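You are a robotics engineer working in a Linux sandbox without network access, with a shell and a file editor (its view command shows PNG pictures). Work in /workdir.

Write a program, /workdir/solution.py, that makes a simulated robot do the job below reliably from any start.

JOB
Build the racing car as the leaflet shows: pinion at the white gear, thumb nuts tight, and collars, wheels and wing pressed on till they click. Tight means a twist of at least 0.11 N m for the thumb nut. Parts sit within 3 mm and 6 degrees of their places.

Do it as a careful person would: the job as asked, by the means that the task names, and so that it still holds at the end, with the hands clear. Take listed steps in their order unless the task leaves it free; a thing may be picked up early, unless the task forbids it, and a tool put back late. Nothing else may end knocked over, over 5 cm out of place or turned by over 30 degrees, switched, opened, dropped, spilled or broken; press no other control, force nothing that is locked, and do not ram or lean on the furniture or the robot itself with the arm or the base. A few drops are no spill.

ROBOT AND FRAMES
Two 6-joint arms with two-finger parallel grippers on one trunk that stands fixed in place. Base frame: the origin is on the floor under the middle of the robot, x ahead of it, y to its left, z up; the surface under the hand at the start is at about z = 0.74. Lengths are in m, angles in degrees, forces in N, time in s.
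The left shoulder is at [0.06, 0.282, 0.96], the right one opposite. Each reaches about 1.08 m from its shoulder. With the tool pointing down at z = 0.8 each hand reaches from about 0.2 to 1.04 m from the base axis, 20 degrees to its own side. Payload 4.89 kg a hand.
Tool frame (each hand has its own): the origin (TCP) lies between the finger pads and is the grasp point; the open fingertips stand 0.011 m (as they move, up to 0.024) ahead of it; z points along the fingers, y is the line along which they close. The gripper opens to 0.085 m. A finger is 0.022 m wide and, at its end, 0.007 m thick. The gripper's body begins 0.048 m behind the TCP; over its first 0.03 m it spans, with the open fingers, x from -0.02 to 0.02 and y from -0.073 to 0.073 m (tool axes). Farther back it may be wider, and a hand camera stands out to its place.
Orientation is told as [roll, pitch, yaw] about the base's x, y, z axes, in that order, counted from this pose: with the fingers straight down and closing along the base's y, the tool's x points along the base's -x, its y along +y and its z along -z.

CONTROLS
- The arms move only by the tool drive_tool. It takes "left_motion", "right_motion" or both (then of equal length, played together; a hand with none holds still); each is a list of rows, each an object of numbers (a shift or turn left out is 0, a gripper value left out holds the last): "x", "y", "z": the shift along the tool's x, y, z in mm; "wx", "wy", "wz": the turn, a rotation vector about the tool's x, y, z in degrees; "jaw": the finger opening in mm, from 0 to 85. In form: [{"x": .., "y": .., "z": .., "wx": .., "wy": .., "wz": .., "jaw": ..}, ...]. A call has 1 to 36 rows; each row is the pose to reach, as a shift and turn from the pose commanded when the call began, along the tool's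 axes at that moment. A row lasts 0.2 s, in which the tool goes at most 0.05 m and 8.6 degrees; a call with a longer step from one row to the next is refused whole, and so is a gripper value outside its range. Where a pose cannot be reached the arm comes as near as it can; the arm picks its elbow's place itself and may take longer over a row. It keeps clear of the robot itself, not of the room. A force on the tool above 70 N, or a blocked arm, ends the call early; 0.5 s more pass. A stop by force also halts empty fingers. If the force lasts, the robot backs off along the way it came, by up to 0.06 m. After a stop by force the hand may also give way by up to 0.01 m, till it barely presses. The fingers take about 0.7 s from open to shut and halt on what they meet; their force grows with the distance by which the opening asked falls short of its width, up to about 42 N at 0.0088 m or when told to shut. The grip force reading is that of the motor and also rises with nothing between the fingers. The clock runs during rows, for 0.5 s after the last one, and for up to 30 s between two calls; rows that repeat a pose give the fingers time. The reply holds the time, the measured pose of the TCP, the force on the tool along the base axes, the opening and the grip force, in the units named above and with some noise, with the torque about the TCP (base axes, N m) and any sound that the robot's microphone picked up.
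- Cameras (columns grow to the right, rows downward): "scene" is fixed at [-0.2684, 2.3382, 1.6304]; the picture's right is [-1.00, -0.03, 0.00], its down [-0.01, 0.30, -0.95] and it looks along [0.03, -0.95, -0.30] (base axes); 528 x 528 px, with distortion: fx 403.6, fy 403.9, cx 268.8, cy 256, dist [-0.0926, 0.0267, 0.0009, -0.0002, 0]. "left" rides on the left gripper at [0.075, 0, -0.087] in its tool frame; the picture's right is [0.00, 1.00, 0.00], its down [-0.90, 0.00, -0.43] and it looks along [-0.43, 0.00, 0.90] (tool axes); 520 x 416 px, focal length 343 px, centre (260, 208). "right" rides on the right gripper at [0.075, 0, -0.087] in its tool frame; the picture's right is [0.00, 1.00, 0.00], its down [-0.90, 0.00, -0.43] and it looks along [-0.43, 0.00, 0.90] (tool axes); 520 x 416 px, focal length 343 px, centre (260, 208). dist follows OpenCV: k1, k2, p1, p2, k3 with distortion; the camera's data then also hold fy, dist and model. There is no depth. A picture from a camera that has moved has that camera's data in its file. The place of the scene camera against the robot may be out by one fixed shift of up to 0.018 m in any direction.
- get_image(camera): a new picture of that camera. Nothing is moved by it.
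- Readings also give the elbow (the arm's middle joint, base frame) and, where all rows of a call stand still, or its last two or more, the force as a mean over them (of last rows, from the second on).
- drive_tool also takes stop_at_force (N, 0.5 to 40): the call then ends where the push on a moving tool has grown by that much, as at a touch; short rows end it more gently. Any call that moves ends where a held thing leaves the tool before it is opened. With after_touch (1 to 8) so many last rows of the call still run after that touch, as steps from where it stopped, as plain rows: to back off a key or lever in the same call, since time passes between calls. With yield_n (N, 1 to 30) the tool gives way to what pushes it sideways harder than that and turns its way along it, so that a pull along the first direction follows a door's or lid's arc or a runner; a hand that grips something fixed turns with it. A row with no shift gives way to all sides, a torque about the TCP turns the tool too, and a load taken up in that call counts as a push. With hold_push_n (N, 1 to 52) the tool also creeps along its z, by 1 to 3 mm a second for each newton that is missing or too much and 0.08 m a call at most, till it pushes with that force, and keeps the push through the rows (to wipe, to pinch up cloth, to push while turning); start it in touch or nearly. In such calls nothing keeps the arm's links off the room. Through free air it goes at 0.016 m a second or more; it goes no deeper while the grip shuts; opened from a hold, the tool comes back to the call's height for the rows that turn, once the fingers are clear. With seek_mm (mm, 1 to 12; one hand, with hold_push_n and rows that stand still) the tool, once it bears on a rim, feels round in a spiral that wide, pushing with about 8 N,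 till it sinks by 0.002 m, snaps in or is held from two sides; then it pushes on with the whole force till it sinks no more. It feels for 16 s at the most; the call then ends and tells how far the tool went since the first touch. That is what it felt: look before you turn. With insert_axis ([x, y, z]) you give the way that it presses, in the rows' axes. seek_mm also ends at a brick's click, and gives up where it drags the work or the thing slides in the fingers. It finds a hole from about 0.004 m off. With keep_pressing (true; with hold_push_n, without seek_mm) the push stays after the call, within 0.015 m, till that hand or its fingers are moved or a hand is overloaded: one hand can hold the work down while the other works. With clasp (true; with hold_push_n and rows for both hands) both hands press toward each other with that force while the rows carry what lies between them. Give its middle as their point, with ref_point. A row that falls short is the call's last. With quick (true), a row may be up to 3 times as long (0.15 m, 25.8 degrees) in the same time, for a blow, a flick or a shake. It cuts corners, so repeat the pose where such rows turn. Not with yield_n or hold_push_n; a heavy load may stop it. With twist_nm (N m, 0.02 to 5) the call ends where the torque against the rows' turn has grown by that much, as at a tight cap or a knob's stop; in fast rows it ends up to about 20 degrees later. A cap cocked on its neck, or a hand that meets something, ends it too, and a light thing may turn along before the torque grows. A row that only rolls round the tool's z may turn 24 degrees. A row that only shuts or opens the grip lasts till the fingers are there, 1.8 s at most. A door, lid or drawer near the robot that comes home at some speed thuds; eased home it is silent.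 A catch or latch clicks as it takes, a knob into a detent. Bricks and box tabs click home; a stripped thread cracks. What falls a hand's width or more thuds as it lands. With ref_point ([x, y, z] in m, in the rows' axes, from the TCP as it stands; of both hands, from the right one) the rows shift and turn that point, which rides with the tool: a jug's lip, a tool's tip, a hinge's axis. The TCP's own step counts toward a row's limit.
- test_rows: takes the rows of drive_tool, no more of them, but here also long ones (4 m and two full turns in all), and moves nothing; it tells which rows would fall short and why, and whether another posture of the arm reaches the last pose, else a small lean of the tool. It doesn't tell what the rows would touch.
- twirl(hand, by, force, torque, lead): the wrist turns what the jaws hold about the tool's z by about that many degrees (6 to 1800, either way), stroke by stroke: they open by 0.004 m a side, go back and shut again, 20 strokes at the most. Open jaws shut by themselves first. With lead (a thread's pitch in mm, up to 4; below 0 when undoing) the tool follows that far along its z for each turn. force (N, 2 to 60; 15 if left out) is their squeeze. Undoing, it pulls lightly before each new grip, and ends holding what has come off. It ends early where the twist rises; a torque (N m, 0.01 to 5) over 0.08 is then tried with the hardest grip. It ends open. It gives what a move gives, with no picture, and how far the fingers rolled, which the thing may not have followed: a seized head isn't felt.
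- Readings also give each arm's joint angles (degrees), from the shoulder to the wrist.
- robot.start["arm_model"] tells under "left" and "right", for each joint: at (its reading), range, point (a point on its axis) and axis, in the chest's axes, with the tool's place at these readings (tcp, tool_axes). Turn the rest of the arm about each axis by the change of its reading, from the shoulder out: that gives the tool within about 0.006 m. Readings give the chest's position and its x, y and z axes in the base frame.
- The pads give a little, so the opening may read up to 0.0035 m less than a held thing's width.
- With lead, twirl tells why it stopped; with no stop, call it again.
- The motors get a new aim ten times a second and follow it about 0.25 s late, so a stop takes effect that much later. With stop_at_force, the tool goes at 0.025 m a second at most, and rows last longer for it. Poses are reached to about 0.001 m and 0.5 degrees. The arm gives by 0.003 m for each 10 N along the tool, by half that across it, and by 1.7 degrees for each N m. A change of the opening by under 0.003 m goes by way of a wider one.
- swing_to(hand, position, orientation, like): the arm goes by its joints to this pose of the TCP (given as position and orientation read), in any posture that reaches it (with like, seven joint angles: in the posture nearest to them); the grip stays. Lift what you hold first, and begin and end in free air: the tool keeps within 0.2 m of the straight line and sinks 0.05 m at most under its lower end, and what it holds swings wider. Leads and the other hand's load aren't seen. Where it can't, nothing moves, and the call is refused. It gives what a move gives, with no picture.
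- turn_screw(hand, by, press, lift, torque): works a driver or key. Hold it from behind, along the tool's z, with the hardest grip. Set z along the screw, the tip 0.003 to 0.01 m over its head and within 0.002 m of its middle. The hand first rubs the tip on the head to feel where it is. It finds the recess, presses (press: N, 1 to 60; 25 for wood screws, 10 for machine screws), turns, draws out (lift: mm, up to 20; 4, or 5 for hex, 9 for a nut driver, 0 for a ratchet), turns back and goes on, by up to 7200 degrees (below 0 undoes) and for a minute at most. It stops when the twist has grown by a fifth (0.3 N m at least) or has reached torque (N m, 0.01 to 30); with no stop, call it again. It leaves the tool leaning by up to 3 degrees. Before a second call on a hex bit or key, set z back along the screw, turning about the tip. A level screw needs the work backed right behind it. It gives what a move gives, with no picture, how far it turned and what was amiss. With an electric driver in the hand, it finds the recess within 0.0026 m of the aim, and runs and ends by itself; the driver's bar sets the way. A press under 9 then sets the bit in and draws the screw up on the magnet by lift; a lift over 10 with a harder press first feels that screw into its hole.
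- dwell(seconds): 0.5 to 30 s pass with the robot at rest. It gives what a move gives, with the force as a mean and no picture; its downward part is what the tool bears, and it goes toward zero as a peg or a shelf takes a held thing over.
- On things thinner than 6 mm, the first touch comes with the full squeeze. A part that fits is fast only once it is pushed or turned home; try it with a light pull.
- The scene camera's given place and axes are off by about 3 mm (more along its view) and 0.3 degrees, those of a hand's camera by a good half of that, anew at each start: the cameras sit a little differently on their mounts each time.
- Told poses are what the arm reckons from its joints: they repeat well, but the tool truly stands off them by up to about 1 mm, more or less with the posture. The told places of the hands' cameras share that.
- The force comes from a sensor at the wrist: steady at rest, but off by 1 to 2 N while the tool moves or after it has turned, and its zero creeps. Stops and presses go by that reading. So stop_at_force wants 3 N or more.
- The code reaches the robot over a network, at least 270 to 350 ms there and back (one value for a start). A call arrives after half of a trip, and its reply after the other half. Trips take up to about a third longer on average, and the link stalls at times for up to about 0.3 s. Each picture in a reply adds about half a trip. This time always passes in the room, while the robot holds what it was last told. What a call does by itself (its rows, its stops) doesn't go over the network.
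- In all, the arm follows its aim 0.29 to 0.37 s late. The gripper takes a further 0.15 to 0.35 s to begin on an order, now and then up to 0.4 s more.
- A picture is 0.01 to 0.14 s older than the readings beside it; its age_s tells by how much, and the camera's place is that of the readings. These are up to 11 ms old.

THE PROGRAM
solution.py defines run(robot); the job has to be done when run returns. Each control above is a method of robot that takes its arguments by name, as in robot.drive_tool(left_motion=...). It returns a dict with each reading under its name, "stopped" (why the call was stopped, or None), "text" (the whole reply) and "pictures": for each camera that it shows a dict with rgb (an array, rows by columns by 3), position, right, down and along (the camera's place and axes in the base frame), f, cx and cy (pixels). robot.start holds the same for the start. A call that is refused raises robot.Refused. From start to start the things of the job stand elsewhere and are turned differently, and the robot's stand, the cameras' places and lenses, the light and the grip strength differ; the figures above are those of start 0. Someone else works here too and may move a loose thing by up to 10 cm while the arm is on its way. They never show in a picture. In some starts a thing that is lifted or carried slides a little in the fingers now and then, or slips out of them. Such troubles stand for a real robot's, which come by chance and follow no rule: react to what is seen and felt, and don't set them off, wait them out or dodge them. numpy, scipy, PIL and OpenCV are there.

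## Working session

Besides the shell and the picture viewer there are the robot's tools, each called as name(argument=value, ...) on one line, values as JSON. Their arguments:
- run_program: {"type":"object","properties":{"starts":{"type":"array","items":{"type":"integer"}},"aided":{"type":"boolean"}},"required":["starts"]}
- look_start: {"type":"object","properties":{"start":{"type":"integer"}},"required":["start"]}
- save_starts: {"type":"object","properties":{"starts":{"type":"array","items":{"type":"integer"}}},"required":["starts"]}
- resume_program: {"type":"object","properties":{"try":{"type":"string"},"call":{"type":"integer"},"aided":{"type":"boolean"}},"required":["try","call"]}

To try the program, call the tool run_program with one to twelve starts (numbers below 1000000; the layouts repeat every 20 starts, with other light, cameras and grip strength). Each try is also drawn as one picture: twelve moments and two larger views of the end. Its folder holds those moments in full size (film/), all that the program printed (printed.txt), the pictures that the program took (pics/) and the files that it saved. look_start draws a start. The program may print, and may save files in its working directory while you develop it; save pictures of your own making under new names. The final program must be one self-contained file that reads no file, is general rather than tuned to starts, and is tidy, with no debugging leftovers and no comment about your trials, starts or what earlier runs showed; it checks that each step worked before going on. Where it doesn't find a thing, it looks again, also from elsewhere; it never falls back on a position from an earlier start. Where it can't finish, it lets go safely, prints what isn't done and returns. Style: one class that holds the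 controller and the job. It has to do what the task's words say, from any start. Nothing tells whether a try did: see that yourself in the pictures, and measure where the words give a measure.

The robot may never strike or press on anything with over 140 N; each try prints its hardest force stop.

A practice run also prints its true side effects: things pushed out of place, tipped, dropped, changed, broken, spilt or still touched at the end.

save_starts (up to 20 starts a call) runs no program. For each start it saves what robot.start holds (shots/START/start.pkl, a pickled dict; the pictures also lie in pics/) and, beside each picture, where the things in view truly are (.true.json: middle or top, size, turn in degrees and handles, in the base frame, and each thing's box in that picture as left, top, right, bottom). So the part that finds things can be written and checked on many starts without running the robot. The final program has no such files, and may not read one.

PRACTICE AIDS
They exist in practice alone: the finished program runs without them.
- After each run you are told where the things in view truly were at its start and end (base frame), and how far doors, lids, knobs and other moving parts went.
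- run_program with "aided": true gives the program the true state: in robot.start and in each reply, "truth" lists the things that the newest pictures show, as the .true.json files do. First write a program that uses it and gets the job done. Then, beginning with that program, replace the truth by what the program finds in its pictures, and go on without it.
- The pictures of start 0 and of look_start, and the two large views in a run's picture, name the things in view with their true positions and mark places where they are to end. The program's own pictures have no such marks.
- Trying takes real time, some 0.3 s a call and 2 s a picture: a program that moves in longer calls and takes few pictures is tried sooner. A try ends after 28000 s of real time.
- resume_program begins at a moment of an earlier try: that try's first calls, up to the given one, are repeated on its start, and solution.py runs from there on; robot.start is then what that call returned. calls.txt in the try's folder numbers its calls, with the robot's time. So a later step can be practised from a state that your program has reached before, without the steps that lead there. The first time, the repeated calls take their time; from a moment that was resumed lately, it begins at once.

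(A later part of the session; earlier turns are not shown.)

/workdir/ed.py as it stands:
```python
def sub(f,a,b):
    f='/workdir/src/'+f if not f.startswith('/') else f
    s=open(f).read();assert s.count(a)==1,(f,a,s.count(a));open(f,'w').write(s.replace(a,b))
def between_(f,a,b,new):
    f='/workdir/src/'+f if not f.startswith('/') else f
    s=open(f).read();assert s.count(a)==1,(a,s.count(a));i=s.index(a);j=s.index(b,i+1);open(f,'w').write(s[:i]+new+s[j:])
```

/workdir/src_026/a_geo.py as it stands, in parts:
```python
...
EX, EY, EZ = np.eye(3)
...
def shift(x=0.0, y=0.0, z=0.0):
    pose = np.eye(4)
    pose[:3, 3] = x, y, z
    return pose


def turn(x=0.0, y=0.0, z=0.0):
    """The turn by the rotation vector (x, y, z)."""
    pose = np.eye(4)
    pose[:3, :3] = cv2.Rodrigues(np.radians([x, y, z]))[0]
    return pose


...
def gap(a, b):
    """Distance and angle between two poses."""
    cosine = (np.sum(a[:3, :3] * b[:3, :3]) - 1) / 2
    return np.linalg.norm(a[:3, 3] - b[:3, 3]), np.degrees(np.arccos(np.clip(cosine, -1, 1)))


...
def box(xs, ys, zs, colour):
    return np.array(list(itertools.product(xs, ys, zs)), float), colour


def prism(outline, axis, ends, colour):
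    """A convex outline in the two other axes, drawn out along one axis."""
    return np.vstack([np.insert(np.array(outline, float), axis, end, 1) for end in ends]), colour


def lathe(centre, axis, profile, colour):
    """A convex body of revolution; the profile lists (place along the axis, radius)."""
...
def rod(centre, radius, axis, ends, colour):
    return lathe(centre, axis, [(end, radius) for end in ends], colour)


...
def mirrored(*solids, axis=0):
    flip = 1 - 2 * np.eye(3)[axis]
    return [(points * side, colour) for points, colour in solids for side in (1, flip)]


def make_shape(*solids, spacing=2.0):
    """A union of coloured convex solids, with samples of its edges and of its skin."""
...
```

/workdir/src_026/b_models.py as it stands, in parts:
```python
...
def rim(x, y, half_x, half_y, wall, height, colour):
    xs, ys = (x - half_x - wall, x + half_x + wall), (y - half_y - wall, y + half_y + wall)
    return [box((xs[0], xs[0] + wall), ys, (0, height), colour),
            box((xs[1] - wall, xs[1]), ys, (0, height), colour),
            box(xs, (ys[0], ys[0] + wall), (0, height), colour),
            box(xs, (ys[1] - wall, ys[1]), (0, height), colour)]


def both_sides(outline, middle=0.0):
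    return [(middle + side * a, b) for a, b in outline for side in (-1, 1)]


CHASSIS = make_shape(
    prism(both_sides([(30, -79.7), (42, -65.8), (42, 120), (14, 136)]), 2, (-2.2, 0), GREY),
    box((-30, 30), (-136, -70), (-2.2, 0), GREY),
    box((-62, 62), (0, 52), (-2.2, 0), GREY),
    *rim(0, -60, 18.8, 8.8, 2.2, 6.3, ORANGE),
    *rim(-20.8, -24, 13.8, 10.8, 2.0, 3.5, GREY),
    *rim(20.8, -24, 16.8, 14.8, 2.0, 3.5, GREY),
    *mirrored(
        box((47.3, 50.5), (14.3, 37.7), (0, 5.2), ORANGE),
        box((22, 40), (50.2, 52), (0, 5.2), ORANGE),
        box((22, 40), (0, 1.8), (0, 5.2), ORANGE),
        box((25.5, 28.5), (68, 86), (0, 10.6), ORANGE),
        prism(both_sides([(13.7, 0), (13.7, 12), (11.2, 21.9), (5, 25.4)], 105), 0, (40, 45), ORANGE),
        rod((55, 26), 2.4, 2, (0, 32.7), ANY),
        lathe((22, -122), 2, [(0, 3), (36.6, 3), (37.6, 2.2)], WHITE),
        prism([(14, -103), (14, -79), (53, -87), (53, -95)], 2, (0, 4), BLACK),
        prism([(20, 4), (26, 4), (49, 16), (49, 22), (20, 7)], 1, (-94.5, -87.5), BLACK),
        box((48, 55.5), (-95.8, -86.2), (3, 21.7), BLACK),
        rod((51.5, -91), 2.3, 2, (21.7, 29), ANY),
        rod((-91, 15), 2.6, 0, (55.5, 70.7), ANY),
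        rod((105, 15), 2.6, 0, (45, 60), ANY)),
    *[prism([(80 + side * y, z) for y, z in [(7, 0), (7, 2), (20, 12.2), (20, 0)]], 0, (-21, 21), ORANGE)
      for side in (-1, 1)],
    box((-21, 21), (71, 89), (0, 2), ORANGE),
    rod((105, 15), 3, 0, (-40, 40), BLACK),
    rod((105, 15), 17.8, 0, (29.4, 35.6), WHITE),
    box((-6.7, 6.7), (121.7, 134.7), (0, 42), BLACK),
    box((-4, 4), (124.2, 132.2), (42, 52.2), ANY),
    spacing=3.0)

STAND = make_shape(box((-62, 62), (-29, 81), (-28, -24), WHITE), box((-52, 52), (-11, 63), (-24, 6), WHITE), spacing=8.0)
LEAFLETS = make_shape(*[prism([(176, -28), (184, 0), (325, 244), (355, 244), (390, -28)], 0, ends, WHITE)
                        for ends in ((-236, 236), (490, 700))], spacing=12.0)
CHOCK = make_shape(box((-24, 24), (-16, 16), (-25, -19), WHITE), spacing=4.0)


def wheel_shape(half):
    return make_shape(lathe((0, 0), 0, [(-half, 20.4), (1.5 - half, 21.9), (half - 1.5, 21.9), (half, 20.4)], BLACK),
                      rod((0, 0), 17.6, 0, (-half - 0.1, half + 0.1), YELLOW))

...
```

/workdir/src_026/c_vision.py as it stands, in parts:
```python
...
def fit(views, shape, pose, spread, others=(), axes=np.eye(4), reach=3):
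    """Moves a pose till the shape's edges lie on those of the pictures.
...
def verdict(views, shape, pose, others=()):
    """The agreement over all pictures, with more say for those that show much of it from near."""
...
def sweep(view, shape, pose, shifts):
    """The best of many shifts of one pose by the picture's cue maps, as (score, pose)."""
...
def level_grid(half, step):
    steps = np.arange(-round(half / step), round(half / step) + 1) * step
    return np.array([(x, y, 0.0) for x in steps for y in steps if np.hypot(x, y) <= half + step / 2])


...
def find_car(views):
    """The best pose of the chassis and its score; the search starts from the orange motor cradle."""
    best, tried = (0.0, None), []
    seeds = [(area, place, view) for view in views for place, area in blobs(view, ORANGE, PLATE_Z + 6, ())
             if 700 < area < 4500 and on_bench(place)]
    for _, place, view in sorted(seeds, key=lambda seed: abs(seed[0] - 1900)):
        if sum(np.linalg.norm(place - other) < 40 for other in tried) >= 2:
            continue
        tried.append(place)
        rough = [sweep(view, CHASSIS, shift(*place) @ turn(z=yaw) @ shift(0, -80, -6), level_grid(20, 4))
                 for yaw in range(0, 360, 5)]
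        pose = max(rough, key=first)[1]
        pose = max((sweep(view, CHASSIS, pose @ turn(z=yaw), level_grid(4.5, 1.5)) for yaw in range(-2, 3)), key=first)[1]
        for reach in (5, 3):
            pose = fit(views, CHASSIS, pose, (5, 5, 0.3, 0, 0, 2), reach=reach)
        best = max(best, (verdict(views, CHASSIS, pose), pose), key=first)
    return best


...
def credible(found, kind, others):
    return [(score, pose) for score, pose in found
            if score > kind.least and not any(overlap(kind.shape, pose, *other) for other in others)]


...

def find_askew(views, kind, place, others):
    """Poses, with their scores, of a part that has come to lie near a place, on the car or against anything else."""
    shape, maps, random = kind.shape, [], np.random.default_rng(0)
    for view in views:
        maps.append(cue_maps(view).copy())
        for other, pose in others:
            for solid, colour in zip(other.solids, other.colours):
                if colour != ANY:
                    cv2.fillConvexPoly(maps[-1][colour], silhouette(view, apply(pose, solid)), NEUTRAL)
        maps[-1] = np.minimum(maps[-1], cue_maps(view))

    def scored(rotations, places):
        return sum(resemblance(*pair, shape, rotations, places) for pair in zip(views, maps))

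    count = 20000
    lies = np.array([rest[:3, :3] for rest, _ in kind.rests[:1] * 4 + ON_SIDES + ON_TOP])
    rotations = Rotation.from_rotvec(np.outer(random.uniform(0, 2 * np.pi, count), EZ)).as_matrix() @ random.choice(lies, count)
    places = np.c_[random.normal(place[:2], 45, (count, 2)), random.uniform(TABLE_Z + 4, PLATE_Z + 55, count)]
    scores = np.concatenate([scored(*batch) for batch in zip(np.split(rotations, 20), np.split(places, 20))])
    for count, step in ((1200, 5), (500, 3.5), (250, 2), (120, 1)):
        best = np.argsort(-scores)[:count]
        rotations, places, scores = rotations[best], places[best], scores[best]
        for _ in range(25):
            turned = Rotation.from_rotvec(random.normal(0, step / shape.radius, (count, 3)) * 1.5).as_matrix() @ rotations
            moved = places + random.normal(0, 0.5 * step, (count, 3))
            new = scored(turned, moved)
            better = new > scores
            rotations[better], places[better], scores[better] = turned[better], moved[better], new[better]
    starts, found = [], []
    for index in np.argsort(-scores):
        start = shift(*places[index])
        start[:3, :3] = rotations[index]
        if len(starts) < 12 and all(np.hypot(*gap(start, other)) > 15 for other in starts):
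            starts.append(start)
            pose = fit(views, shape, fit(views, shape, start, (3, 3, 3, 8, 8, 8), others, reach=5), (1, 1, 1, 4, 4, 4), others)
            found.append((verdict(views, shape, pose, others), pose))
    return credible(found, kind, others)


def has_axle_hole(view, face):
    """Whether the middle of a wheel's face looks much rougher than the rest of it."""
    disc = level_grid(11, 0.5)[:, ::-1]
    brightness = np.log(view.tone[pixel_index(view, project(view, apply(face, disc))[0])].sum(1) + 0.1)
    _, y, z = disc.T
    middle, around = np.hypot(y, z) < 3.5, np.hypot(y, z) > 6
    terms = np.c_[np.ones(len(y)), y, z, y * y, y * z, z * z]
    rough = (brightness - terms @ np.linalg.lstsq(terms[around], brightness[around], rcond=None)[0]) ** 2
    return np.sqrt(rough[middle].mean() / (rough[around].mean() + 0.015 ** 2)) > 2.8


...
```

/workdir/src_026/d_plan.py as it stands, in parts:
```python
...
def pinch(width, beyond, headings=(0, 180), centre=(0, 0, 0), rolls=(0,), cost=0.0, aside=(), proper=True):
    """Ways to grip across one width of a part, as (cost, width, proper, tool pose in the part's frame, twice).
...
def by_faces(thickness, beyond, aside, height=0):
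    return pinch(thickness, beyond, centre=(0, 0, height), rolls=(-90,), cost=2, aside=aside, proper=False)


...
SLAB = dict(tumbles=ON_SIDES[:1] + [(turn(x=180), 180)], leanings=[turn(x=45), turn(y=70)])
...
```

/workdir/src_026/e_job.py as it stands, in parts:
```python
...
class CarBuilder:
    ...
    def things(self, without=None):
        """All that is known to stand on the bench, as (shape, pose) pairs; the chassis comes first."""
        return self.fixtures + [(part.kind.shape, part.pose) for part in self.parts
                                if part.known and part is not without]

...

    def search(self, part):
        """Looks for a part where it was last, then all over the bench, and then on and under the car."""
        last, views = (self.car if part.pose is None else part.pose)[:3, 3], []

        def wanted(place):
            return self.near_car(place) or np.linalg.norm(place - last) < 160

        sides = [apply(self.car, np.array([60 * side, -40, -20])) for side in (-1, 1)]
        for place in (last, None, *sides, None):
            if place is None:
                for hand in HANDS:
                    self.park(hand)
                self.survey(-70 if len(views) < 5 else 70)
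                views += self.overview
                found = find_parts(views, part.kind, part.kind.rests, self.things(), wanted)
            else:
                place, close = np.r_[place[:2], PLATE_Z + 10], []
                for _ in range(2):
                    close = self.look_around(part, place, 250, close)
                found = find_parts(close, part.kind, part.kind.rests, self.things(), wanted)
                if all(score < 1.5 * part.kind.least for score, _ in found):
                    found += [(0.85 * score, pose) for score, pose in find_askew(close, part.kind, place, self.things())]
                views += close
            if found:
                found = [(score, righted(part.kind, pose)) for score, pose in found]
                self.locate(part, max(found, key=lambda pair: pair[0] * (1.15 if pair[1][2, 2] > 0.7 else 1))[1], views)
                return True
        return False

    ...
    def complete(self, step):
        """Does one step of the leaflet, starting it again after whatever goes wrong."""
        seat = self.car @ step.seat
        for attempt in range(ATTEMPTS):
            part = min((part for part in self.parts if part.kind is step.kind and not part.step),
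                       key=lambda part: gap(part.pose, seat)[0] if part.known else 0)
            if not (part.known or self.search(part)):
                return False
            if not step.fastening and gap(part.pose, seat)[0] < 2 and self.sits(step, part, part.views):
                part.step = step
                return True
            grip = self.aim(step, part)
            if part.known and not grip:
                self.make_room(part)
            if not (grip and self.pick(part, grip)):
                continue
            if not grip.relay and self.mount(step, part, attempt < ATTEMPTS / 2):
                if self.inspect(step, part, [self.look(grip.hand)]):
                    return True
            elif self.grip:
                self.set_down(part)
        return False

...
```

```bash
cd /workdir; cat src/d_plan.py
```

```text
# ---------------------------------------------------------------- the leaflet's steps

DOWN = turn(y=180)
STEEPEST = 62


def pinch(width, beyond, headings=(0, 180), centre=(0, 0, 0), rolls=(0,), cost=0.0, aside=(), proper=True):
    """Ways to grip across one width of a part, as (cost, width, proper, tool pose in the part's frame, twice).

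    The fingers close along the part's y, turned by a heading about its z and by a roll about its x.
    They lean about that line, and their tips reach beyond the centre by one of the given lengths.
    Grips aside of the centre or askew aren't proper: they only bring a part to a better spot.
    Fingers that come askew turn the part square as they close, which gives the second pose.
    """
    variants = [(0, 0)] + [(along, 0) for along in aside] + [(0, askew) for askew in (-25, -10, 10, 25) if aside]
    return [(cost + rank + 0.12 * abs(lean) + 0.06 * abs(roll - rolls[0]) + 0.08 * abs(along) + 0.25 * abs(askew),
             width, proper and not (along or askew),
             *(shift(*centre) @ turn(x=roll) @ shift(*turn(z=yaw % 180)[:3, 0] * along) @ turn(z=yaw) @ turn(x=angle)
               @ DOWN @ turn(y=lean) @ shift(z=depth - tip_depth(width)) for angle in (askew, 0)))
            for yaw in headings for roll in rolls for rank, depth in enumerate(beyond) for along, askew in variants
            for lean in (*range(-180, 180, 15), -8, 8, -22, 22, -38, 38, -52, 52)]


def by_faces(thickness, beyond, aside, height=0):
    return pinch(thickness, beyond, centre=(0, 0, height), rolls=(-90,), cost=2, aside=aside, proper=False)


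def by_corners(width, angle, beyond):
    return pinch(width, beyond, (angle, -angle, 180 + angle, 180 - angle), cost=4, aside=(-6, -3, 3, 6), proper=False)


def make_kind(name, keys, area, least, period, grips, tumbles=(), leanings=(), round_about=None, chock=0,
              mark=None, two_faced=False, reversible=False):
    """A kind of part: how it may lie on the bench, how to find it there, and how to grip it.

    It is sought by patches of its key colours with an area in the given range, and has to reach
    the least score.  Upright, it looks the same again after a turn by the period (0: by any turn).
    The tumbles are its other ways to lie, with their periods; each can be turned into an earlier one,
    or into one of the leanings, from which it settles upright.  A mark, given as (normal, test), tells
    one face from the opposite one.  A two-faced part looks the same upside down, but only a reversible
    one also fits that way.
    """
    def grounded(pose):
        return shift(z=TABLE_Z - lowest(SHAPES[name], pose)) @ pose

    symmetries = [np.eye(4)]
    if round_about is not None:
        symmetries = [turn(*(round_about * angle)) for angle in range(0, 360, 15)]
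    elif period == 180:
        symmetries.append(turn(z=180))
    if reversible:
        symmetries += [turn(x=180) @ symmetry for symmetry in symmetries]
    rolls = [turn(x=angle) for angle in range(0, 360, 1 if round_about is EX else 180 if two_faced else 360)]
    rests = [(grounded(pose), period) for pose, period in [(np.eye(4), period), *tumbles]]
    stages = [rests[0][0], *map(grounded, leanings), *map(first, rests[1:])]
    if chock:
        rests.insert(0, (shift(z=chock) @ stages[0], period))
    costs, widths, proper, reaches, holds = map(np.array, zip(*grips))
    return SimpleNamespace(name=name, shape=SHAPES[name], keys=keys, area=area, least=least, rests=rests,
                           stages=np.array(stages), is_wheel=bool(chock), mark=mark, two_faced=two_faced,
                           symmetries=np.array(symmetries), rolls=np.array(rolls),
                           grips=reaches, holds=holds, grip_costs=costs, grip_widths=widths, proper=proper)


def righted(kind, pose, up=EZ):
    """Of the poses in which a part looks the same, the one whose z is nearest to up."""
    return max(pose @ kind.rolls, key=lambda twin: twin[:3, 2] @ up)


ACROSS, ALL_ROUND = (90, 270), range(0, 360, 30)
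ON_SIDES = [(turn(x=90), 360), (turn(x=-90), 360), (turn(y=90), 360), (turn(y=-90), 360)]
ON_END, ON_TOP = [(turn(y=-90), 0)], [(turn(x=180), 360)]
RING = dict(tumbles=[(turn(x=90), 180), (turn(x=180), 0)], round_about=EZ, two_faced=True)
SLAB = dict(tumbles=ON_SIDES[:1] + [(turn(x=180), 180)], leanings=[turn(x=45), turn(y=70)])
WHEEL = dict(tumbles=ON_END, round_about=EX, chock=3, mark=(-EX, has_axle_hole))
WHEEL_GRIPS = [grip for yaw, cost in ((0, 0), (180, 2))
               for grip in pinch(44, (8,), (yaw,), rolls=(0, -15, 15, -30, 30), cost=cost)]
BLADE_GRIPS = [grip for width, roll, cost in ((33.2, 14, 0), (32, 0, 3.5))
               for grip in pinch(width, (6,), centre=(0, -0.7, 6), rolls=(roll,), cost=cost, aside=(-40, -20, 20, 40))]
END_PLATE_GRIPS = [grip for x in (-56, 56) for width, roll in ((34.6, 0), (26, 90))
                   for grip in pinch(width, (10, 6, 2, -1), centre=(x, 0, 0), rolls=(roll,), cost=3, proper=False)]
KINDS = {kind.name: kind for kind in (
    make_kind("motor", [PURPLE], (300, 2500), 0.22, 360, pinch(35.5, (3.5,), rolls=(7,), aside=(-15, 15)),
              ON_END, round_about=EX),
    make_kind("wing", [RED], (1200, 5500), 0.27, 360, BLADE_GRIPS + END_PLATE_GRIPS,
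              ON_SIDES[::-1] + [(turn(x=169.2), 360)]),
    make_kind("brace", [RED], (700, 3500), 0.33, 180,
              pinch(16, (1.2, -0.4, -1.8, -3.2), aside=(-45, -25, 25, 45)) + by_faces(11, (4, 0, -3), (-15, 15), 3), **SLAB),
    make_kind("receiver", [GREEN], (80, 1100), 0.27, 360,
              pinch(20, (2, 0, -2), aside=(-14, -7, 7, 14))
              + pinch(26, (2, 0, -2), ACROSS, cost=0.5, aside=(-12, -6, 6, 12))
              + by_corners(31.5, 52, (5, 2)), ON_SIDES + ON_TOP),
    make_kind("controller", [BLUE], (80, 1600), 0.2, 180,
              pinch(28, (3.5, 1.5, 0), aside=(-18, -12, -6, 6, 12, 18))
              + pinch(32, (3.5, 1.5, 0), ACROSS, cost=0.2, aside=(-16, -11, -6, 6, 11, 16))
              + by_corners(41.5, 49, (5, 2)), ON_SIDES[::2] + ON_TOP),
    make_kind("collar", [CYAN], (30, 400), 0.26, 0, pinch(14, (2.6, 1, -0.4, -1.6), ALL_ROUND), **RING),
    make_kind("nut", [BRASS], (60, 500), 0.3, 0, pinch(17, (2.6, 1, -0.4, -1.6), ALL_ROUND), **RING),
    make_kind("wide", [BLACK], (600, 3200), 0.33, 180, WHEEL_GRIPS, **WHEEL),
    make_kind("narrow", [BLACK], (500, 2500), 0.33, 180, WHEEL_GRIPS, **WHEEL),
    make_kind("servo", [RED, GREY], (40, 1300), 0.2, 360, pinch(36, (3, 0, -2), ACROSS, aside=(-10, -5, 5, 10))
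              + pinch(15.5, (3, 0, -3), aside=(-12, -6, 6, 12), proper=False),
              ON_SIDES + [(turn(x=180) @ turn(y=11.6), 360)]),
    make_kind("bumper", [GREY], (1000, 4500), 0.33, 180,
              pinch(28, (4, 2, 0), aside=(-34, -18, 18, 34)) + by_faces(14.8, (4, -2, -7), (-34, -18, 18, 34)),
              ON_SIDES[:1], [turn(x=45)], two_faced=True, reversible=True),
    make_kind("battery", [WHITE], (250, 6000), 0.39, 180,
              pinch(47, (2, 0), centre=(-33, 0, 0), aside=(-10, 33)) + by_faces(18, (-5, -13), (-25, 25)),
              mark=(EZ, has_print), **SLAB),
)}


def make_step(name, seat, entry, force=7, fastening=None, way=-EZ, steepest=STEEPEST):
    """A part's seat in the car's frame, how far from there it first engages, and how it is put on."""
    facing = turn(z=180) if way[0] > 0 else np.eye(4)
    return SimpleNamespace(kind=KINDS[name], seat=shift(*seat) @ facing, entry=entry, force=force,
                           fastening=fastening, way=way, steepest=steepest)


STEPS = [
    make_step("motor", (0, 80, 19.2), 10),
    make_step("controller", (20.3, -24, 10), 4),
    make_step("receiver", (-20.8, -24, 7.3), 4),
    make_step("servo", (0, -60, 13), 6.3),
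    make_step("battery", (0, 26, 9), 5.2),
    make_step("brace", (0, 26, 20.5), 15),
    *[make_step("nut", (55 * side, 26, 28), 10, fastening="screw", steepest=2) for side in (1, -1)],
    make_step("bumper", (0, -122, 7.4), 38, 3),
    *[make_step("collar", (22 * side, -122, 20), 22, 3, "click", steepest=25) for side in (1, -1)],
    *[make_step("narrow", (69.5 * side, -91, 15), 14, 12, "click", -side * EX) for side in (1, -1)],
    *[make_step("wide", (65 * side, 105, 15), 14, 12, "click", -side * EX) for side in (1, -1)],
    make_step("wing", (0, 129.1, 54.6), 10, 6, "click"),
]
SNUG_NM = 0.14
FIRM_NM = 0.26
PITCH = 0.8


# ---------------------------------------------------------------- reach and clearance

SIDES = {"left": 1, "right": -1}
LONGEST_STRETCH = 803


def posture(hand, tools):
    """For tool poses: the arm's bearing, the stretch and height of its forearm's end, and the wrist's roll."""
    wrist = tools[..., :3, 3] - 242 * tools[..., :3, 2] - (60, 420 * SIDES[hand], 960)
    offset = np.arcsin(np.minimum(134 / np.hypot(wrist[..., 0], wrist[..., 1]), 1))
    bearing = np.arctan2(wrist[..., 1], wrist[..., 0]) + SIDES[hand] * offset
    ahead = np.stack([np.cos(bearing), np.sin(bearing), 0 * bearing], -1)
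    link = np.cross(tools[..., :3, 2], np.cross(EZ, ahead))
    link /= np.linalg.norm(link, axis=-1, keepdims=True) + 1e-9
    end = wrist - 100 * link
    roll = np.arctan2(-np.sum(tools[..., :3, 1] * link, -1), -np.sum(tools[..., :3, 0] * link, -1))
    return SimpleNamespace(bearing=np.degrees(bearing), stretch=np.hypot(np.sum(end * ahead, -1), end[..., 2]),
                           height=end[..., 2] + 960, roll=np.degrees(roll))


def slant(tools):
    return np.degrees(np.arccos(np.clip(-tools[..., 2, 2], -1, 1)))


def effort(hand, tools, steepest=STEEPEST):
    """How awkward tool poses are for an arm; infinite where it can't take them, or not clear of the bench."""
    arm = posture(hand, tools)
    able = ((arm.stretch > 170) & (arm.stretch < LONGEST_STRETCH) & (np.abs(arm.roll) < 168)
            & (arm.height > TABLE_Z + 115) & (slant(tools) < steepest) & (SIDES[hand] * tools[..., 1, 3] > -230))
    return np.where(able, arm.stretch / 200 + np.maximum(arm.stretch - 760, 0) / 25
                    + np.maximum(260 - arm.stretch, 0) / 40 + (arm.roll / 130) ** 2 + 0.05 * slant(tools), np.inf)


def within_reach(hand, tool):
    """The tool pose, drawn in towards the shoulder as far as needed."""
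    for _ in range(3):
        arm = posture(hand, tool)
        tool = shift(*turn(z=arm.bearing)[:3, 0] * min(0, LONGEST_STRETCH + 6 - arm.stretch)) @ tool
    return tool


def glide(hand, waypoints, step):
    """Poses through the waypoints, for which the wrist never rolls through the end of its range."""
    knots = []
    for tool in waypoints:
        lean = np.cross(-EZ, tool[:3, 2])
        lean *= slant(tool) / (np.linalg.norm(lean) + 1e-9)
        arm = posture(hand, tool)
        yaw = heading((turn(*-lean) @ tool @ DOWN)[:3, 0])
        knots.append(np.r_[tool[:3, 3], lean[:2], yaw + 360 * round((arm.bearing + arm.roll - yaw) / 360)])
    path = []
    for a, b in zip(knots, knots[1:]):
        count = int(np.ceil(max(np.linalg.norm((b - a)[:3]) / step, np.linalg.norm((b - a)[3:]) / 7) - 0.01))
        path += [shift(*at[:3]) @ turn(*at[3:5]) @ turn(z=at[5]) @ DOWN for at in np.linspace(a, b, count + 1)[1:]]
    return [pose for a, b in zip([waypoints[0]] + path, path) for pose in between(a, b, step + 1, 7.8)]


def clearance(shape, pose, others):
    """The least distance from a shape to other (shape, pose) pairs, up to 30."""
    least, back = 30.0, inverse(pose)
    for other, other_pose in others:
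        if gap(pose, other_pose)[0] < min(shape.radius, 170) + other.radius + 30:
            points = apply(back @ other_pose, other.points)
            points = points[np.all((points > shape.corners.min(0) - least) & (points < shape.corners.max(0) + least), 1)]
            if len(points):
                least = min(least, distance(shape, points).min())
    return least


def room_for(loads, tool, others):
    """The clearance of (shape, pose in the tool's frame) pairs with the tool at this pose."""
    return min(clearance(shape, tool @ pose, others) for shape, pose in loads)


def finger_room(tool, jaws, others):
    """The gripper's clearance at each of these openings, also a little way back; negative if it is in the bench."""
    shapes = [gripper_shape(round(jaw)) for jaw in jaws]
    if lowest(shapes[0], tool) < TABLE_Z + 1:
        return -1.0
    room = 30.0
    for shape, back in [(shapes[0], 0), (shapes[1], 0), (shapes[1], 20), (shapes[1], 45)]:
        room = min(room, clearance(shape, tool @ shift(z=-back), others))
        if room < 0:
            break
    return room


def purchase(shape, grip, width):
    """How far inside the rims of both pads a part bears on them; zero if something on it juts into their way."""
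    x, y, z = apply(inverse(grip), shape.points).T
    side, tip = 11 - np.abs(x), tip_depth(width) - z
    inside = np.min([side, tip, 0.7 * (side + tip) - 2], 0)
    juts = np.abs(y) > width / 2 + 3.5
    if (inside[juts] > -1.5).any():
        return 0.0
    y, inside = y[~juts], inside[~juts]
    return min(inside[y > y.max() - 2].max(), inside[y < y.min() + 2].max())


def plan_grip(kind, pose, goals, others, present, failed, steepest=STEEPEST, relay=False):
    """The easiest way to take a part where it lies and set it at one of the goals, or None.

    A grip in line with the present (hand, tool) is preferred, and tool poses that have failed are avoided.
    """
    picks = pose @ kind.symmetries[:, None] @ kind.grips
    places = shift(z=5 * relay) @ np.array(goals)[:, None] @ kind.holds
    setting = {hand: effort(hand, places, steepest) for hand in HANDS}
    options, rooms, best = [], {}, None
    for hand in HANDS:
        costs = effort(hand, picks) + kind.grip_costs + setting[hand].min(0) + np.where(kind.proper | relay, 0, np.inf)
        costs[1:] += 0.5
        if present and present[0] == hand:
            costs -= 1.5 * (np.sum(picks[..., :3, :3] * present[1][:3, :3], (2, 3)) > 2.98)
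        for tool in failed:
            costs += 8 * ((np.linalg.norm(picks[..., :3, 3] - tool[:3, 3], axis=2) < 4)
                          & (np.abs(picks[..., :3, 1] @ tool[:3, 1]) > 0.98))
        options += [(costs[index], hand, *index) for index in zip(*np.nonzero(np.isfinite(costs)))]

    def room(tool, *jaws):
        key = (jaws, *tool[:3].round(2).ravel())
        if key not in rooms:
            rooms[key] = finger_room(tool, jaws, others)
        return rooms[key]

    for cost, hand, symmetry, grip in sorted(options):
        if best and cost >= best.cost:
            break
        width, tool, efforts = kind.grip_widths[grip], picks[symmetry, grip], setting[hand][:, grip]
        hold = 7 if kind.proper[grip] else purchase(kind.shape, kind.holds[grip], width)
        if hold < 2.4 or room(tool, width, width + 6) < 0.8:
            continue
        goal = next((goals[index] for index in np.argsort(efforts)
                     if np.isfinite(efforts[index]) and room(places[index, grip], width, width + 5) > 0.3), None)
        for spare, penalty in ((14, 0), (6, 1.5)):
            free = room(tool, width, width + spare)
            total = cost + penalty + 0.6 * max(0, 5 - free) + 2 * max(0, 7 - hold)
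            if goal is not None and free > 0.8 and (not best or total < best.cost):
                best = SimpleNamespace(cost=total, hand=hand, tool=tool, width=width, opening=width + spare,
                                       shape=kind.shape, in_hand=inverse(kind.holds[grip]), goal=goal, relay=relay,
                                       upside_down=False)
    if best:
        best.way_out = way_out(loads_of(best), best.tool, others)
    return best if best and best.way_out else None


def loads_of(grip):
    return [(gripper_shape(round(grip.width)), np.eye(4)), (grip.shape, grip.in_hand)]


def way_out(loads, tool, others):
    """Tool poses that draw the loads out from under whatever overhangs them and then lift them, or None."""
    def room(x, y, z):
        return room_for(loads, shift(x, y, z) @ tool, others)

    needed = min(room(0, 0, 2), 1.3) - 0.3
    ways, visited = [(0, [(0, 0, 2)])], {(0, 0)}
    while ways:
        cost, way = heapq.heappop(ways)
        x, y, z = way[-1]
        if all(room(x, y, z + rise) > (3 if x or y else needed) for rise in range(6, 60, 7)):
            return [shift(*at) @ tool for at in way + [(x, y, z + rise) for rise in range(4, 21, 4)]]
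        for dx, dy in itertools.product((-4, 0, 4), repeat=2):
            if (x + dx, y + dy) not in visited and len(way) < 22:
                visited.add((x + dx, y + dy))
                free, at = max((room(*at), at) for at in ((x + dx, y + dy, z + dz) for dz in (0, 2, 4)))
                if free > needed:
                    heapq.heappush(ways, (cost + np.hypot(dx, dy) * (1 + 4 / max(free, 0.5)), way + [at]))
    return None


def plan_route(hand, here, goal, loads, others, step):
    """Tool poses up, over and down to the goal that keep the loads clear of the car and the leaflet."""
    routes = []
    for pull, rise in itertools.product((0, 60, 150), (0, 15, 30, 50, 80)):
        ends = []
        for tool in (here, goal):
            low = min(lowest(shape, tool @ pose) for shape, pose in loads)
            ends.append(within_reach(hand, shift(z=max(0, TABLE_Z + 60 + rise - low)) @ tool))
        nearer = [shift(x=-np.clip(end[0, 3] - 500, 0, pull)) @ end for end in ends]
        needed = min(18, *(room_for(loads, shift(z=150) @ tool, others) - 1 for tool in (here, goal)))
        spare = min(room_for(loads, tool, others) for tool in [ends[0], *glide(hand, [ends[0], *nearer, ends[1]], 20)])
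        routes.append((spare, glide(hand, [here, ends[0], *nearer, ends[1], goal], step) + [goal]))
        if spare > needed:
            break
    return max(routes, key=first)[1]


VIEWPOINTS = np.array([turn(z=yaw) @ DOWN @ turn(y=lean) @ CAMERA
                       for yaw in range(0, 360, 20) for lean in (-30, -15, 0, 15, 45)])


def plan_look(place, reach, others, eyes):
    """The easiest (hand, tool pose) whose camera has a clear sight of a place, from elsewhere than the given eyes."""
    cameras = shift(*place) @ VIEWPOINTS @ shift(z=-reach)
    tools = cameras @ inverse(CAMERA)
    sameness = sum(8 * np.exp(-(np.linalg.norm(cameras[:, :3, 3] - eye, axis=1) / (0.6 * reach)) ** 2) for eye in eyes)
    options = [(cost, hand, index) for hand in HANDS for index, cost in enumerate(effort(hand, tools) + sameness)]
    best = np.inf, None
    for cost, hand, index in sorted(options):
        if cost >= best[0]:
            break
        cost += 14 * np.mean(~unhidden(place + level_grid(16, 8), cameras[index, :3, 3], others))
        if cost < best[0] and finger_room(tools[index], (OPEN, OPEN), others) > 20:
            best = cost, (hand, tools[index])
    return best[1]


def bare_ground(view):
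    """Where a picture shows the blue mat, or the bench's colour in patches too wide to be a chock."""
    bench, mat = cue_maps(view)[[BENCH, BLUE_MAT]]
    bench = cv2.morphologyEx(cv2.medianBlur(bench, 9), cv2.MORPH_OPEN, np.ones((41, 41)))
    return cv2.medianBlur(np.maximum(cv2.dilate(bench, np.ones((5, 5))), mat), 9) > 120


def free_spots(views, near, radius, others):
    """Places, nearest first, where the pictures show bare ground for this far around, with room for a hand."""
    disc, grounds = level_grid(radius + 8, 4), [bare_ground(view) for view in views]
    spots = [np.array([x, y, TABLE_Z]) for x in range(390, 860, 25) for y in range(-500, 501, 25)]
    for spot in sorted(spots, key=lambda spot: np.linalg.norm(spot - near)):
        bare = [seen[pixel_index(view, project(view, spot + disc)[0])] for view, seen in zip(views, grounds)]
        if np.any(bare, 0).mean() > 0.99 and all(
                np.linalg.norm((apply(pose, shape.points) - spot)[:, :2], axis=1).min() > max(radius + 15, 45)
                for shape, pose in others):
            yield spot


def next_try(misses):
    """The likeliest offset of an opening, across and along the camera's sight, given those at which it was missed."""
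    offsets = level_grid(3.5, 0.25)[:, :2]
    chance = np.exp(-np.linalg.norm(offsets / (0.9, 1.5), axis=1))
    for miss in misses:
        chance *= 1 - 0.9 * np.exp(-np.sum((offsets - miss) ** 2, 1) / 0.8 ** 2)
    return offsets[chance.argmax()]
```

```bash
cd /workdir; cat ed.py; cp -r src src_026; awk 'length>120{print FILENAME": "FNR": "length}' src/*.py
```

```text
def sub(f,a,b):
    f='/workdir/src/'+f if not f.startswith('/') else f
    s=open(f).read();assert s.count(a)==1,(f,a,s.count(a));open(f,'w').write(s.replace(a,b))
def between_(f,a,b,new):
    f='/workdir/src/'+f if not f.startswith('/') else f
    s=open(f).read();assert s.count(a)==1,(a,s.count(a));i=s.index(a);j=s.index(b,i+1);open(f,'w').write(s[:i]+new+s[j:])
src/b_models.py: 52: 121
src/c_vision.py: 280: 122
src/c_vision.py: 378: 128
src/c_vision.py: 385: 122
src/c_vision.py: 396: 127
src/d_plan.py: 88: 125
src/d_plan.py: 202: 121
src/e_job.py: 183: 121
```

```bash
cd /workdir; cat > e5.py <<'EOF'
from ed import *
sub('e_job.py','''    def search(self, part):
        """Looks for a part where it was last, then all over the bench, and then on and under the car."""
''','''    def search(self, part, seat):
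        """Looks for a part where it was last, then all over the bench, and then on and under the car."""
''')
sub('e_job.py','''                    found += [(0.85 * score, pose) for score, pose in find_askew(close, part.kind, place, self.things())]
''','''                    askew = find_askew(close, part.kind, place, self.things(), seat)
                    found += [(0.85 * score, pose) for score, pose in askew]
''')
sub('e_job.py','self.search(part)','self.search(part, seat)')
sub('c_vision.py','''def find_askew(views, kind, place, others):
    """Poses, with their scores, of a part that has come to lie near a place, on the car or against anything else."""
''','''def find_askew(views, kind, place, others, seat):
    """Poses, with their scores, of a part that lies any way near a place, or has fallen into its own seat."""
''')
sub('c_vision.py','''    rotations = Rotation.from_rotvec(np.outer(random.uniform(0, 2 * np.pi, count), EZ)).as_matrix() @ random.choice(lies, count)
''','''    yaws = Rotation.from_rotvec(np.outer(random.uniform(0, 2 * np.pi, count), EZ))
    rotations = yaws.as_matrix() @ random.choice(lies, count)
''')
sub('c_vision.py','''            turned = Rotation.from_rotvec(random.normal(0, step / shape.radius, (count, 3)) * 1.5).as_matrix() @ rotations
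''','''            jiggles = Rotation.from_rotvec(random.normal(0, 1.5 * step / shape.radius, (count, 3)))
            turned = jiggles.as_matrix() @ rotations
''')
between_('c_vision.py','    starts, found = [], []\n','def has_axle_hole','''    starts, found = [seat], []
    for index in np.argsort(-scores):
        start = shift(*places[index])
        start[:3, :3] = rotations[index]
        if len(starts) <= 12 and all(np.hypot(*gap(start, other)) > 15 for other in starts):
            starts.append(start)
    for start in starts:
        pose = fit(views, shape, start, (3, 3, 3, 8, 8, 8), others, reach=5)
        pose = fit(views, shape, pose, (1, 1, 1, 4, 4, 4), others)
        found.append((verdict(views, shape, pose, others), pose))
    return credible(found, kind, others)


''')
sub('c_vision.py','''        pose = max((sweep(view, CHASSIS, pose @ turn(z=yaw), level_grid(4.5, 1.5)) for yaw in range(-2, 3)), key=first)[1]
''','''        fine = [sweep(view, CHASSIS, pose @ turn(z=yaw), level_grid(4.5, 1.5)) for yaw in range(-2, 3)]
        pose = max(fine, key=first)[1]
''')
sub('b_models.py','''STAND = make_shape(box((-62, 62), (-29, 81), (-28, -24), WHITE), box((-52, 52), (-11, 63), (-24, 6), WHITE), spacing=8.0)
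''','''STAND = make_shape(box((-62, 62), (-29, 81), (-28, -24), WHITE), box((-52, 52), (-11, 63), (-24, 6), WHITE),
                   spacing=8.0)
''')
sub('d_plan.py','''              pinch(16, (1.2, -0.4, -1.8, -3.2), aside=(-45, -25, 25, 45)) + by_faces(11, (4, 0, -3), (-15, 15), 3), **SLAB),
''','''              pinch(16, (1.2, -0.4, -1.8, -3.2), aside=(-45, -25, 25, 45))
              + by_faces(11, (4, 0, -3), (-15, 15), 3), **SLAB),
''')
sub('d_plan.py','''            points = points[np.all((points > shape.corners.min(0) - least) & (points < shape.corners.max(0) + least), 1)]
''','''            low, high = shape.corners.min(0) - least, shape.corners.max(0) + least
            points = points[np.all((points > low) & (points < high), 1)]
''')
between_('b_models.py','CHASSIS = make_shape(','STAND = ','''CHASSIS = make_shape(
    # the plate
    prism(both_sides([(30, -79.7), (42, -65.8), (42, 120), (14, 136)]), 2, (-2.2, 0), GREY),
    box((-30, 30), (-136, -70), (-2.2, 0), GREY),
    box((-62, 62), (0, 52), (-2.2, 0), GREY),
    # the beds of the servo, the receiver and the controller
    *rim(0, -60, 18.8, 8.8, 2.2, 6.3, ORANGE),
    *rim(-20.8, -24, 13.8, 10.8, 2.0, 3.5, GREY),
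    *rim(20.8, -24, 16.8, 14.8, 2.0, 3.5, GREY),
    *mirrored(
        # the stops of the battery and of the motor, and the rear axle's bearing
        box((47.3, 50.5), (14.3, 37.7), (0, 5.2), ORANGE),
        box((22, 40), (50.2, 52), (0, 5.2), ORANGE),
        box((22, 40), (0, 1.8), (0, 5.2), ORANGE),
        box((25.5, 28.5), (68, 86), (0, 10.6), ORANGE),
        prism(both_sides([(13.7, 0), (13.7, 12), (11.2, 21.9), (5, 25.4)], 105), 0, (40, 45), ORANGE),
        # the nut's stud and the bumper's post
        rod((55, 26), 2.4, 2, (0, 32.7), ANY),
        lathe((22, -122), 2, [(0, 3), (36.6, 3), (37.6, 2.2)], WHITE),
        # the front suspension
        prism([(14, -103), (14, -79), (53, -87), (53, -95)], 2, (0, 4), BLACK),
        prism([(20, 4), (26, 4), (49, 16), (49, 22), (20, 7)], 1, (-94.5, -87.5), BLACK),
        box((48, 55.5), (-95.8, -86.2), (3, 21.7), BLACK),
        rod((51.5, -91), 2.3, 2, (21.7, 29), ANY),
        # the ends of the axles
        rod((-91, 15), 2.6, 0, (55.5, 70.7), ANY),
        rod((105, 15), 2.6, 0, (45, 60), ANY)),
    # the motor's cradle
    *[prism([(80 + side * y, z) for y, z in [(7, 0), (7, 2), (20, 12.2), (20, 0)]], 0, (-21, 21), ORANGE)
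      for side in (-1, 1)],
    box((-21, 21), (71, 89), (0, 2), ORANGE),
    # the rear axle with its gear, and the wing's post
    rod((105, 15), 3, 0, (-40, 40), BLACK),
    rod((105, 15), 17.8, 0, (29.4, 35.6), WHITE),
    box((-6.7, 6.7), (121.7, 134.7), (0, 42), BLACK),
    box((-4, 4), (124.2, 132.2), (42, 52.2), ANY),
    spacing=3.0)

''')
EOF
python e5.py && ./mk.sh && awk 'length>120{print FILENAME": "FNR": "length}' src/*.py; python -c "import solution"; cat dv.py | head -60; ./st.sh 026_start199 receiver 1 | head -40
```

```text
import os
os.environ.setdefault('OMP_NUM_THREADS','1');os.environ.setdefault('OPENBLAS_NUM_THREADS','1')
import glob,pickle,time,sys
for f in sorted(glob.glob('/workdir/src/[a-y]_*.py')): exec(compile(open(f).read(),f,'exec'))
cv2.setNumThreads(1)
from mont import mont
from truth import KN,ZC,layout
np.set_printoptions(suppress=True,precision=2,linewidth=160)
CARS=[(726,-40),(676,-90),(626,10),(626,-40),(776,-90),(726,10),(726,110),(726,10),(726,-40),(626,-90),(626,-40),(676,-40),(726,10),(626,60),(626,-40),(726,60),(626,-90),(626,60),(676,-40),(676,60)]
def tcar(s): return shift(*CARS[s%20],PLATE_Z)@turn(z=-90)
def dtool(d,h):
    T=np.eye(4);T[:3,:3]=Rotation.from_euler('xyz',d[h+'_orientation'],degrees=True).as_matrix()@np.diag([-1.,1,-1]);T[:3,3]=np.array(d[h+'_position'])*1000;return T
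def rundir(s): return f'/workdir/runs/00{7 if s<10 else 8}_start{s}'
def tpose(t):
    k=KN[t['name']];T=shift(t['centre'][0]*1000,t['centre'][1]*1000,740+ZC[k])@turn(z=t['yaw'])
    return k,T@{'motor':shift(-6),'servo':shift(0,3),'narrow':turn(z=-90),'wide':turn(z=-90)}.get(k,np.eye(4))
def tparts(s):
    out=layout(s%20)
    for f in glob.glob(rundir(s%20)+'/p_s0*.pkl'):
        for t in pickle.load(open(f,'rb'))['truth']:
            if not any(o['name']==t['name'] and np.linalg.norm(np.subtract(o['centre'],t['centre']))<.02 for o in out): out.append(t)
    return [tpose(t) for t in out if t['name'] in KN]
def survey_views(s):
    r=rundir(s);st=pickle.load(open(r+'/start.pkl','rb'));views=[]
    for h in HANDS:
        ps=[(d['pic'],d['rd']) for d in (pickle.load(open(f'{r}/p_s{k}{h}.pkl','rb')) for k in range(3))]+[(st['pictures'][h],st)]
        white=bench_white([p for p,_ in ps]);mount=find_mount([p for p,_ in ps[:3]])
        for p,rd in ps:
            v=make_view(p,dtool(rd,h),mount,85,white);v.rgb=p['rgb'];views.append(v)
    return views
def overlay(v,things,sc=1,others=(),cropto=None,pad=15,gamma=.75,mask=False):
    rgb=getattr(v,'rgb',None)
    if rgb is None: rgb=np.clip(v.tone*170,0,255).astype(np.uint8)
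    im=(255*(rgb[:,:,::-1]/255.)**gamma).astype(np.uint8)
    if mask: im[v.free==0,2]=120
    im=cv2.resize(im,None,fx=sc,fy=sc,interpolation=cv2.INTER_CUBIC)
    for sh,T in things:
        i,o,_=visible_edges(v,sh,T,[x for x in list(things)+list(others) if x[1] is not T])
        if not len(i): continue
        off,w,_=match_edges(v,sh,T,i,2);uv=project(v,apply(T,sh.edge[i]))[0]
        for p,oo,ww in zip((uv+.5)*sc-.5,off,w):
            cv2.circle(im,tuple((p*16).astype(int)),10,(0,255,0) if abs(oo)<.8 and ww>.3 else (0,0,255) if ww>.3 else (255,255,0),-1,cv2.LINE_AA,4)
    if cropto is not None:
        uv=project(v,apply(cropto[1],cropto[0].corners))[0];c=(uv.min(0)+uv.max(0))/2*sc;w=int(min(400,np.ptp(uv,axis=0).max()+2*pad)*sc)
        im=cv2.resize(cv2.getRectSubPix(im,(w,w),(float(np.clip(c[0],0,519*sc)),float(np.clip(c[1],0,415*sc)))),(320,320),interpolation=cv2.INTER_AREA)
    return im
def loadv(f):
    d=pickle.load(open(f,'rb'));mount,white=d['cameras'].get(d['hand']) or pickle.load(open(max(glob.glob(os.path.dirname(f)+'/v*.pkl')),'rb'))['cameras'][d['hand']]
    v=make_view(d['pic'],d['tool'],mount,d['jaw'],white);v.rgb=d['pic']['rgb'];v.d=d
    return v
LEAFLET=LEAFLETS
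def thingsof(d,skip=None):
    return [(s,d['car']) for s in (CHASSIS,STAND,LEAFLETS)]+[(SHAPES[k],P) for k,P,kn,st in d['parts'] if kn and k!=skip]
def photos(r,after,n=99):
    import re
    t=open(r+'/log.txt').read();return [f'{r}/v{int(x):03d}.pkl' for x in re.findall(r'#(\d+) photo',t[t.index(after):])][:n]
import re
def builder(r,n):
    r='/workdir/runs/'+r;v=loadv(f'{r}/v{n:03d}.pkl');d=v.d;b=CarBuilder(SimpleNamespace(start={}));b.car=d['car'];b.cameras=d['cameras']
    b.fixtures=[(s,b.car) for s in (CHASSIS,STAND,LEAFLETS)];b.chocks=[(CHOCK,P) for P in d['chocks']]
== receiver
   refine True [-0.4 -0.2 -0.   0.  -0.  -1.3] 0.53 true-est [ 0.8  0.1 -0.3] yaw 53.0/53.1 tilt 0
   grip left cost 5.8 w 20.0 slant 0 relay False cam [-1.  0. -0.] [-0.   0.  24.4]
  !! thrown
   find_askew [(0.34, [652.0, 82.0, 780.0, 103.0, -99.0, -46.0]), (0.33, [652.0, 80.0, 780.0, 136.0, -66.0, -61.0])]
  !! search
   found [-21.3 -22.9  12.4 134.1   2.6  -4.4] true-est [-0.5 -0.8 -4.8] yaw -90.0/-89.5 tilt 0
   refine True [ 0.3  1.   1.   0.  -0.3  0.2] 0.48 true-est [ 0.9 -0.5 -4.8] yaw -90.0/-89.8 tilt 0
   grip left cost 26.5 w 26.0 slant 4 relay True cam [0.  0.7 0.7] [-4.2  0.  28.3]
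  !! relay
  !! pick-failed
   refine True [-0.2 -1.4 -1.4 -0.1  0.6 -0.6] 0.42 true-est [-1.2 -0.8 -4.8] yaw -90.0/-89.0 tilt 0
   grip left cost 28.7 w 26.0 slant 3 relay True cam [0.  0.7 0.7] [ 0.  -0.  24.1]
  !! relay
  !! pick-failed
   refine True [ 0.8  0.2  0.1 -0.2  1.8 -1.7] 0.56 true-est [-1.  -0.9 -4.8] yaw -90.0/-86.5 tilt 0
   grip left cost 31.6 w 26.0 slant 31 relay True cam [0.  0.3 1. ] [-0.   0.  24.1]
  !! relay
  !! pick-failed
   refine True [-0.5 -0.5 -0.5  0.1 -0.7  0.7] 0.65 true-est [-1.6 -0.4 -4.8] yaw -90.0/-87.5 tilt 0
   grip left cost 30.6 w 26.0 slant 18 relay True cam [0.  0.5 0.9] [-0.  -0.  24.1]
  !! relay
  !! pick-failed
   refine True [ 0.8 -0.  -0.1 -0.   0.2 -0.1] 0.59 true-est [-0.8 -0.6 -4.8] yaw -90.0/-87.3 tilt 0
   grip left cost 31.1 w 26.0 slant 15 relay True cam [0.  0.5 0.9] [-3.  -0.  31.3]
  !! relay
  !! pick-failed
   refine True [   0.5    2.1    2.1  -12.2  126.  -122.6] 0.66 true-est [ 2.2  0.  -4.8] yaw -90.0/88.9 tilt 0
   refine True [-0.2 -0.3 -0.3  0.  -0.3  0.3] 0.47 true-est [ 2.6  0.2 -4.8] yaw -90.0/88.4 tilt 0
   grip left cost 25.0 w 26.0 slant 15 relay True cam [-0.  -0.5 -0.9] [ 3.   0.  27.3]
  !! relay
  !! pick-failed
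   refine True [ 0.3  0.1  0.1 -0.   0.2 -0.2] 0.55 true-est [ 1.5 -0.  -4.8] yaw -90.0/88.7 tilt 0
   grip left cost 25.3 w 26.0 slant 4 relay True cam [-0.  -0.7 -0.7] [ 4.2  0.  28.3]
  !! relay
  !! pick-failed
   refine True [ 0.2 -0.4 -0.5  0.1 -1.   0.9] 0.39 true-est [ 2.1 -0.3 -4.8] yaw -90.0/87.4 tilt 0
   grip left cost 27.4 w 26.0 slant 17 relay True cam [-0.  -0.5 -0.9] [ 0.  -0.  24.1]
  !! relay
  !! pick-failed
```

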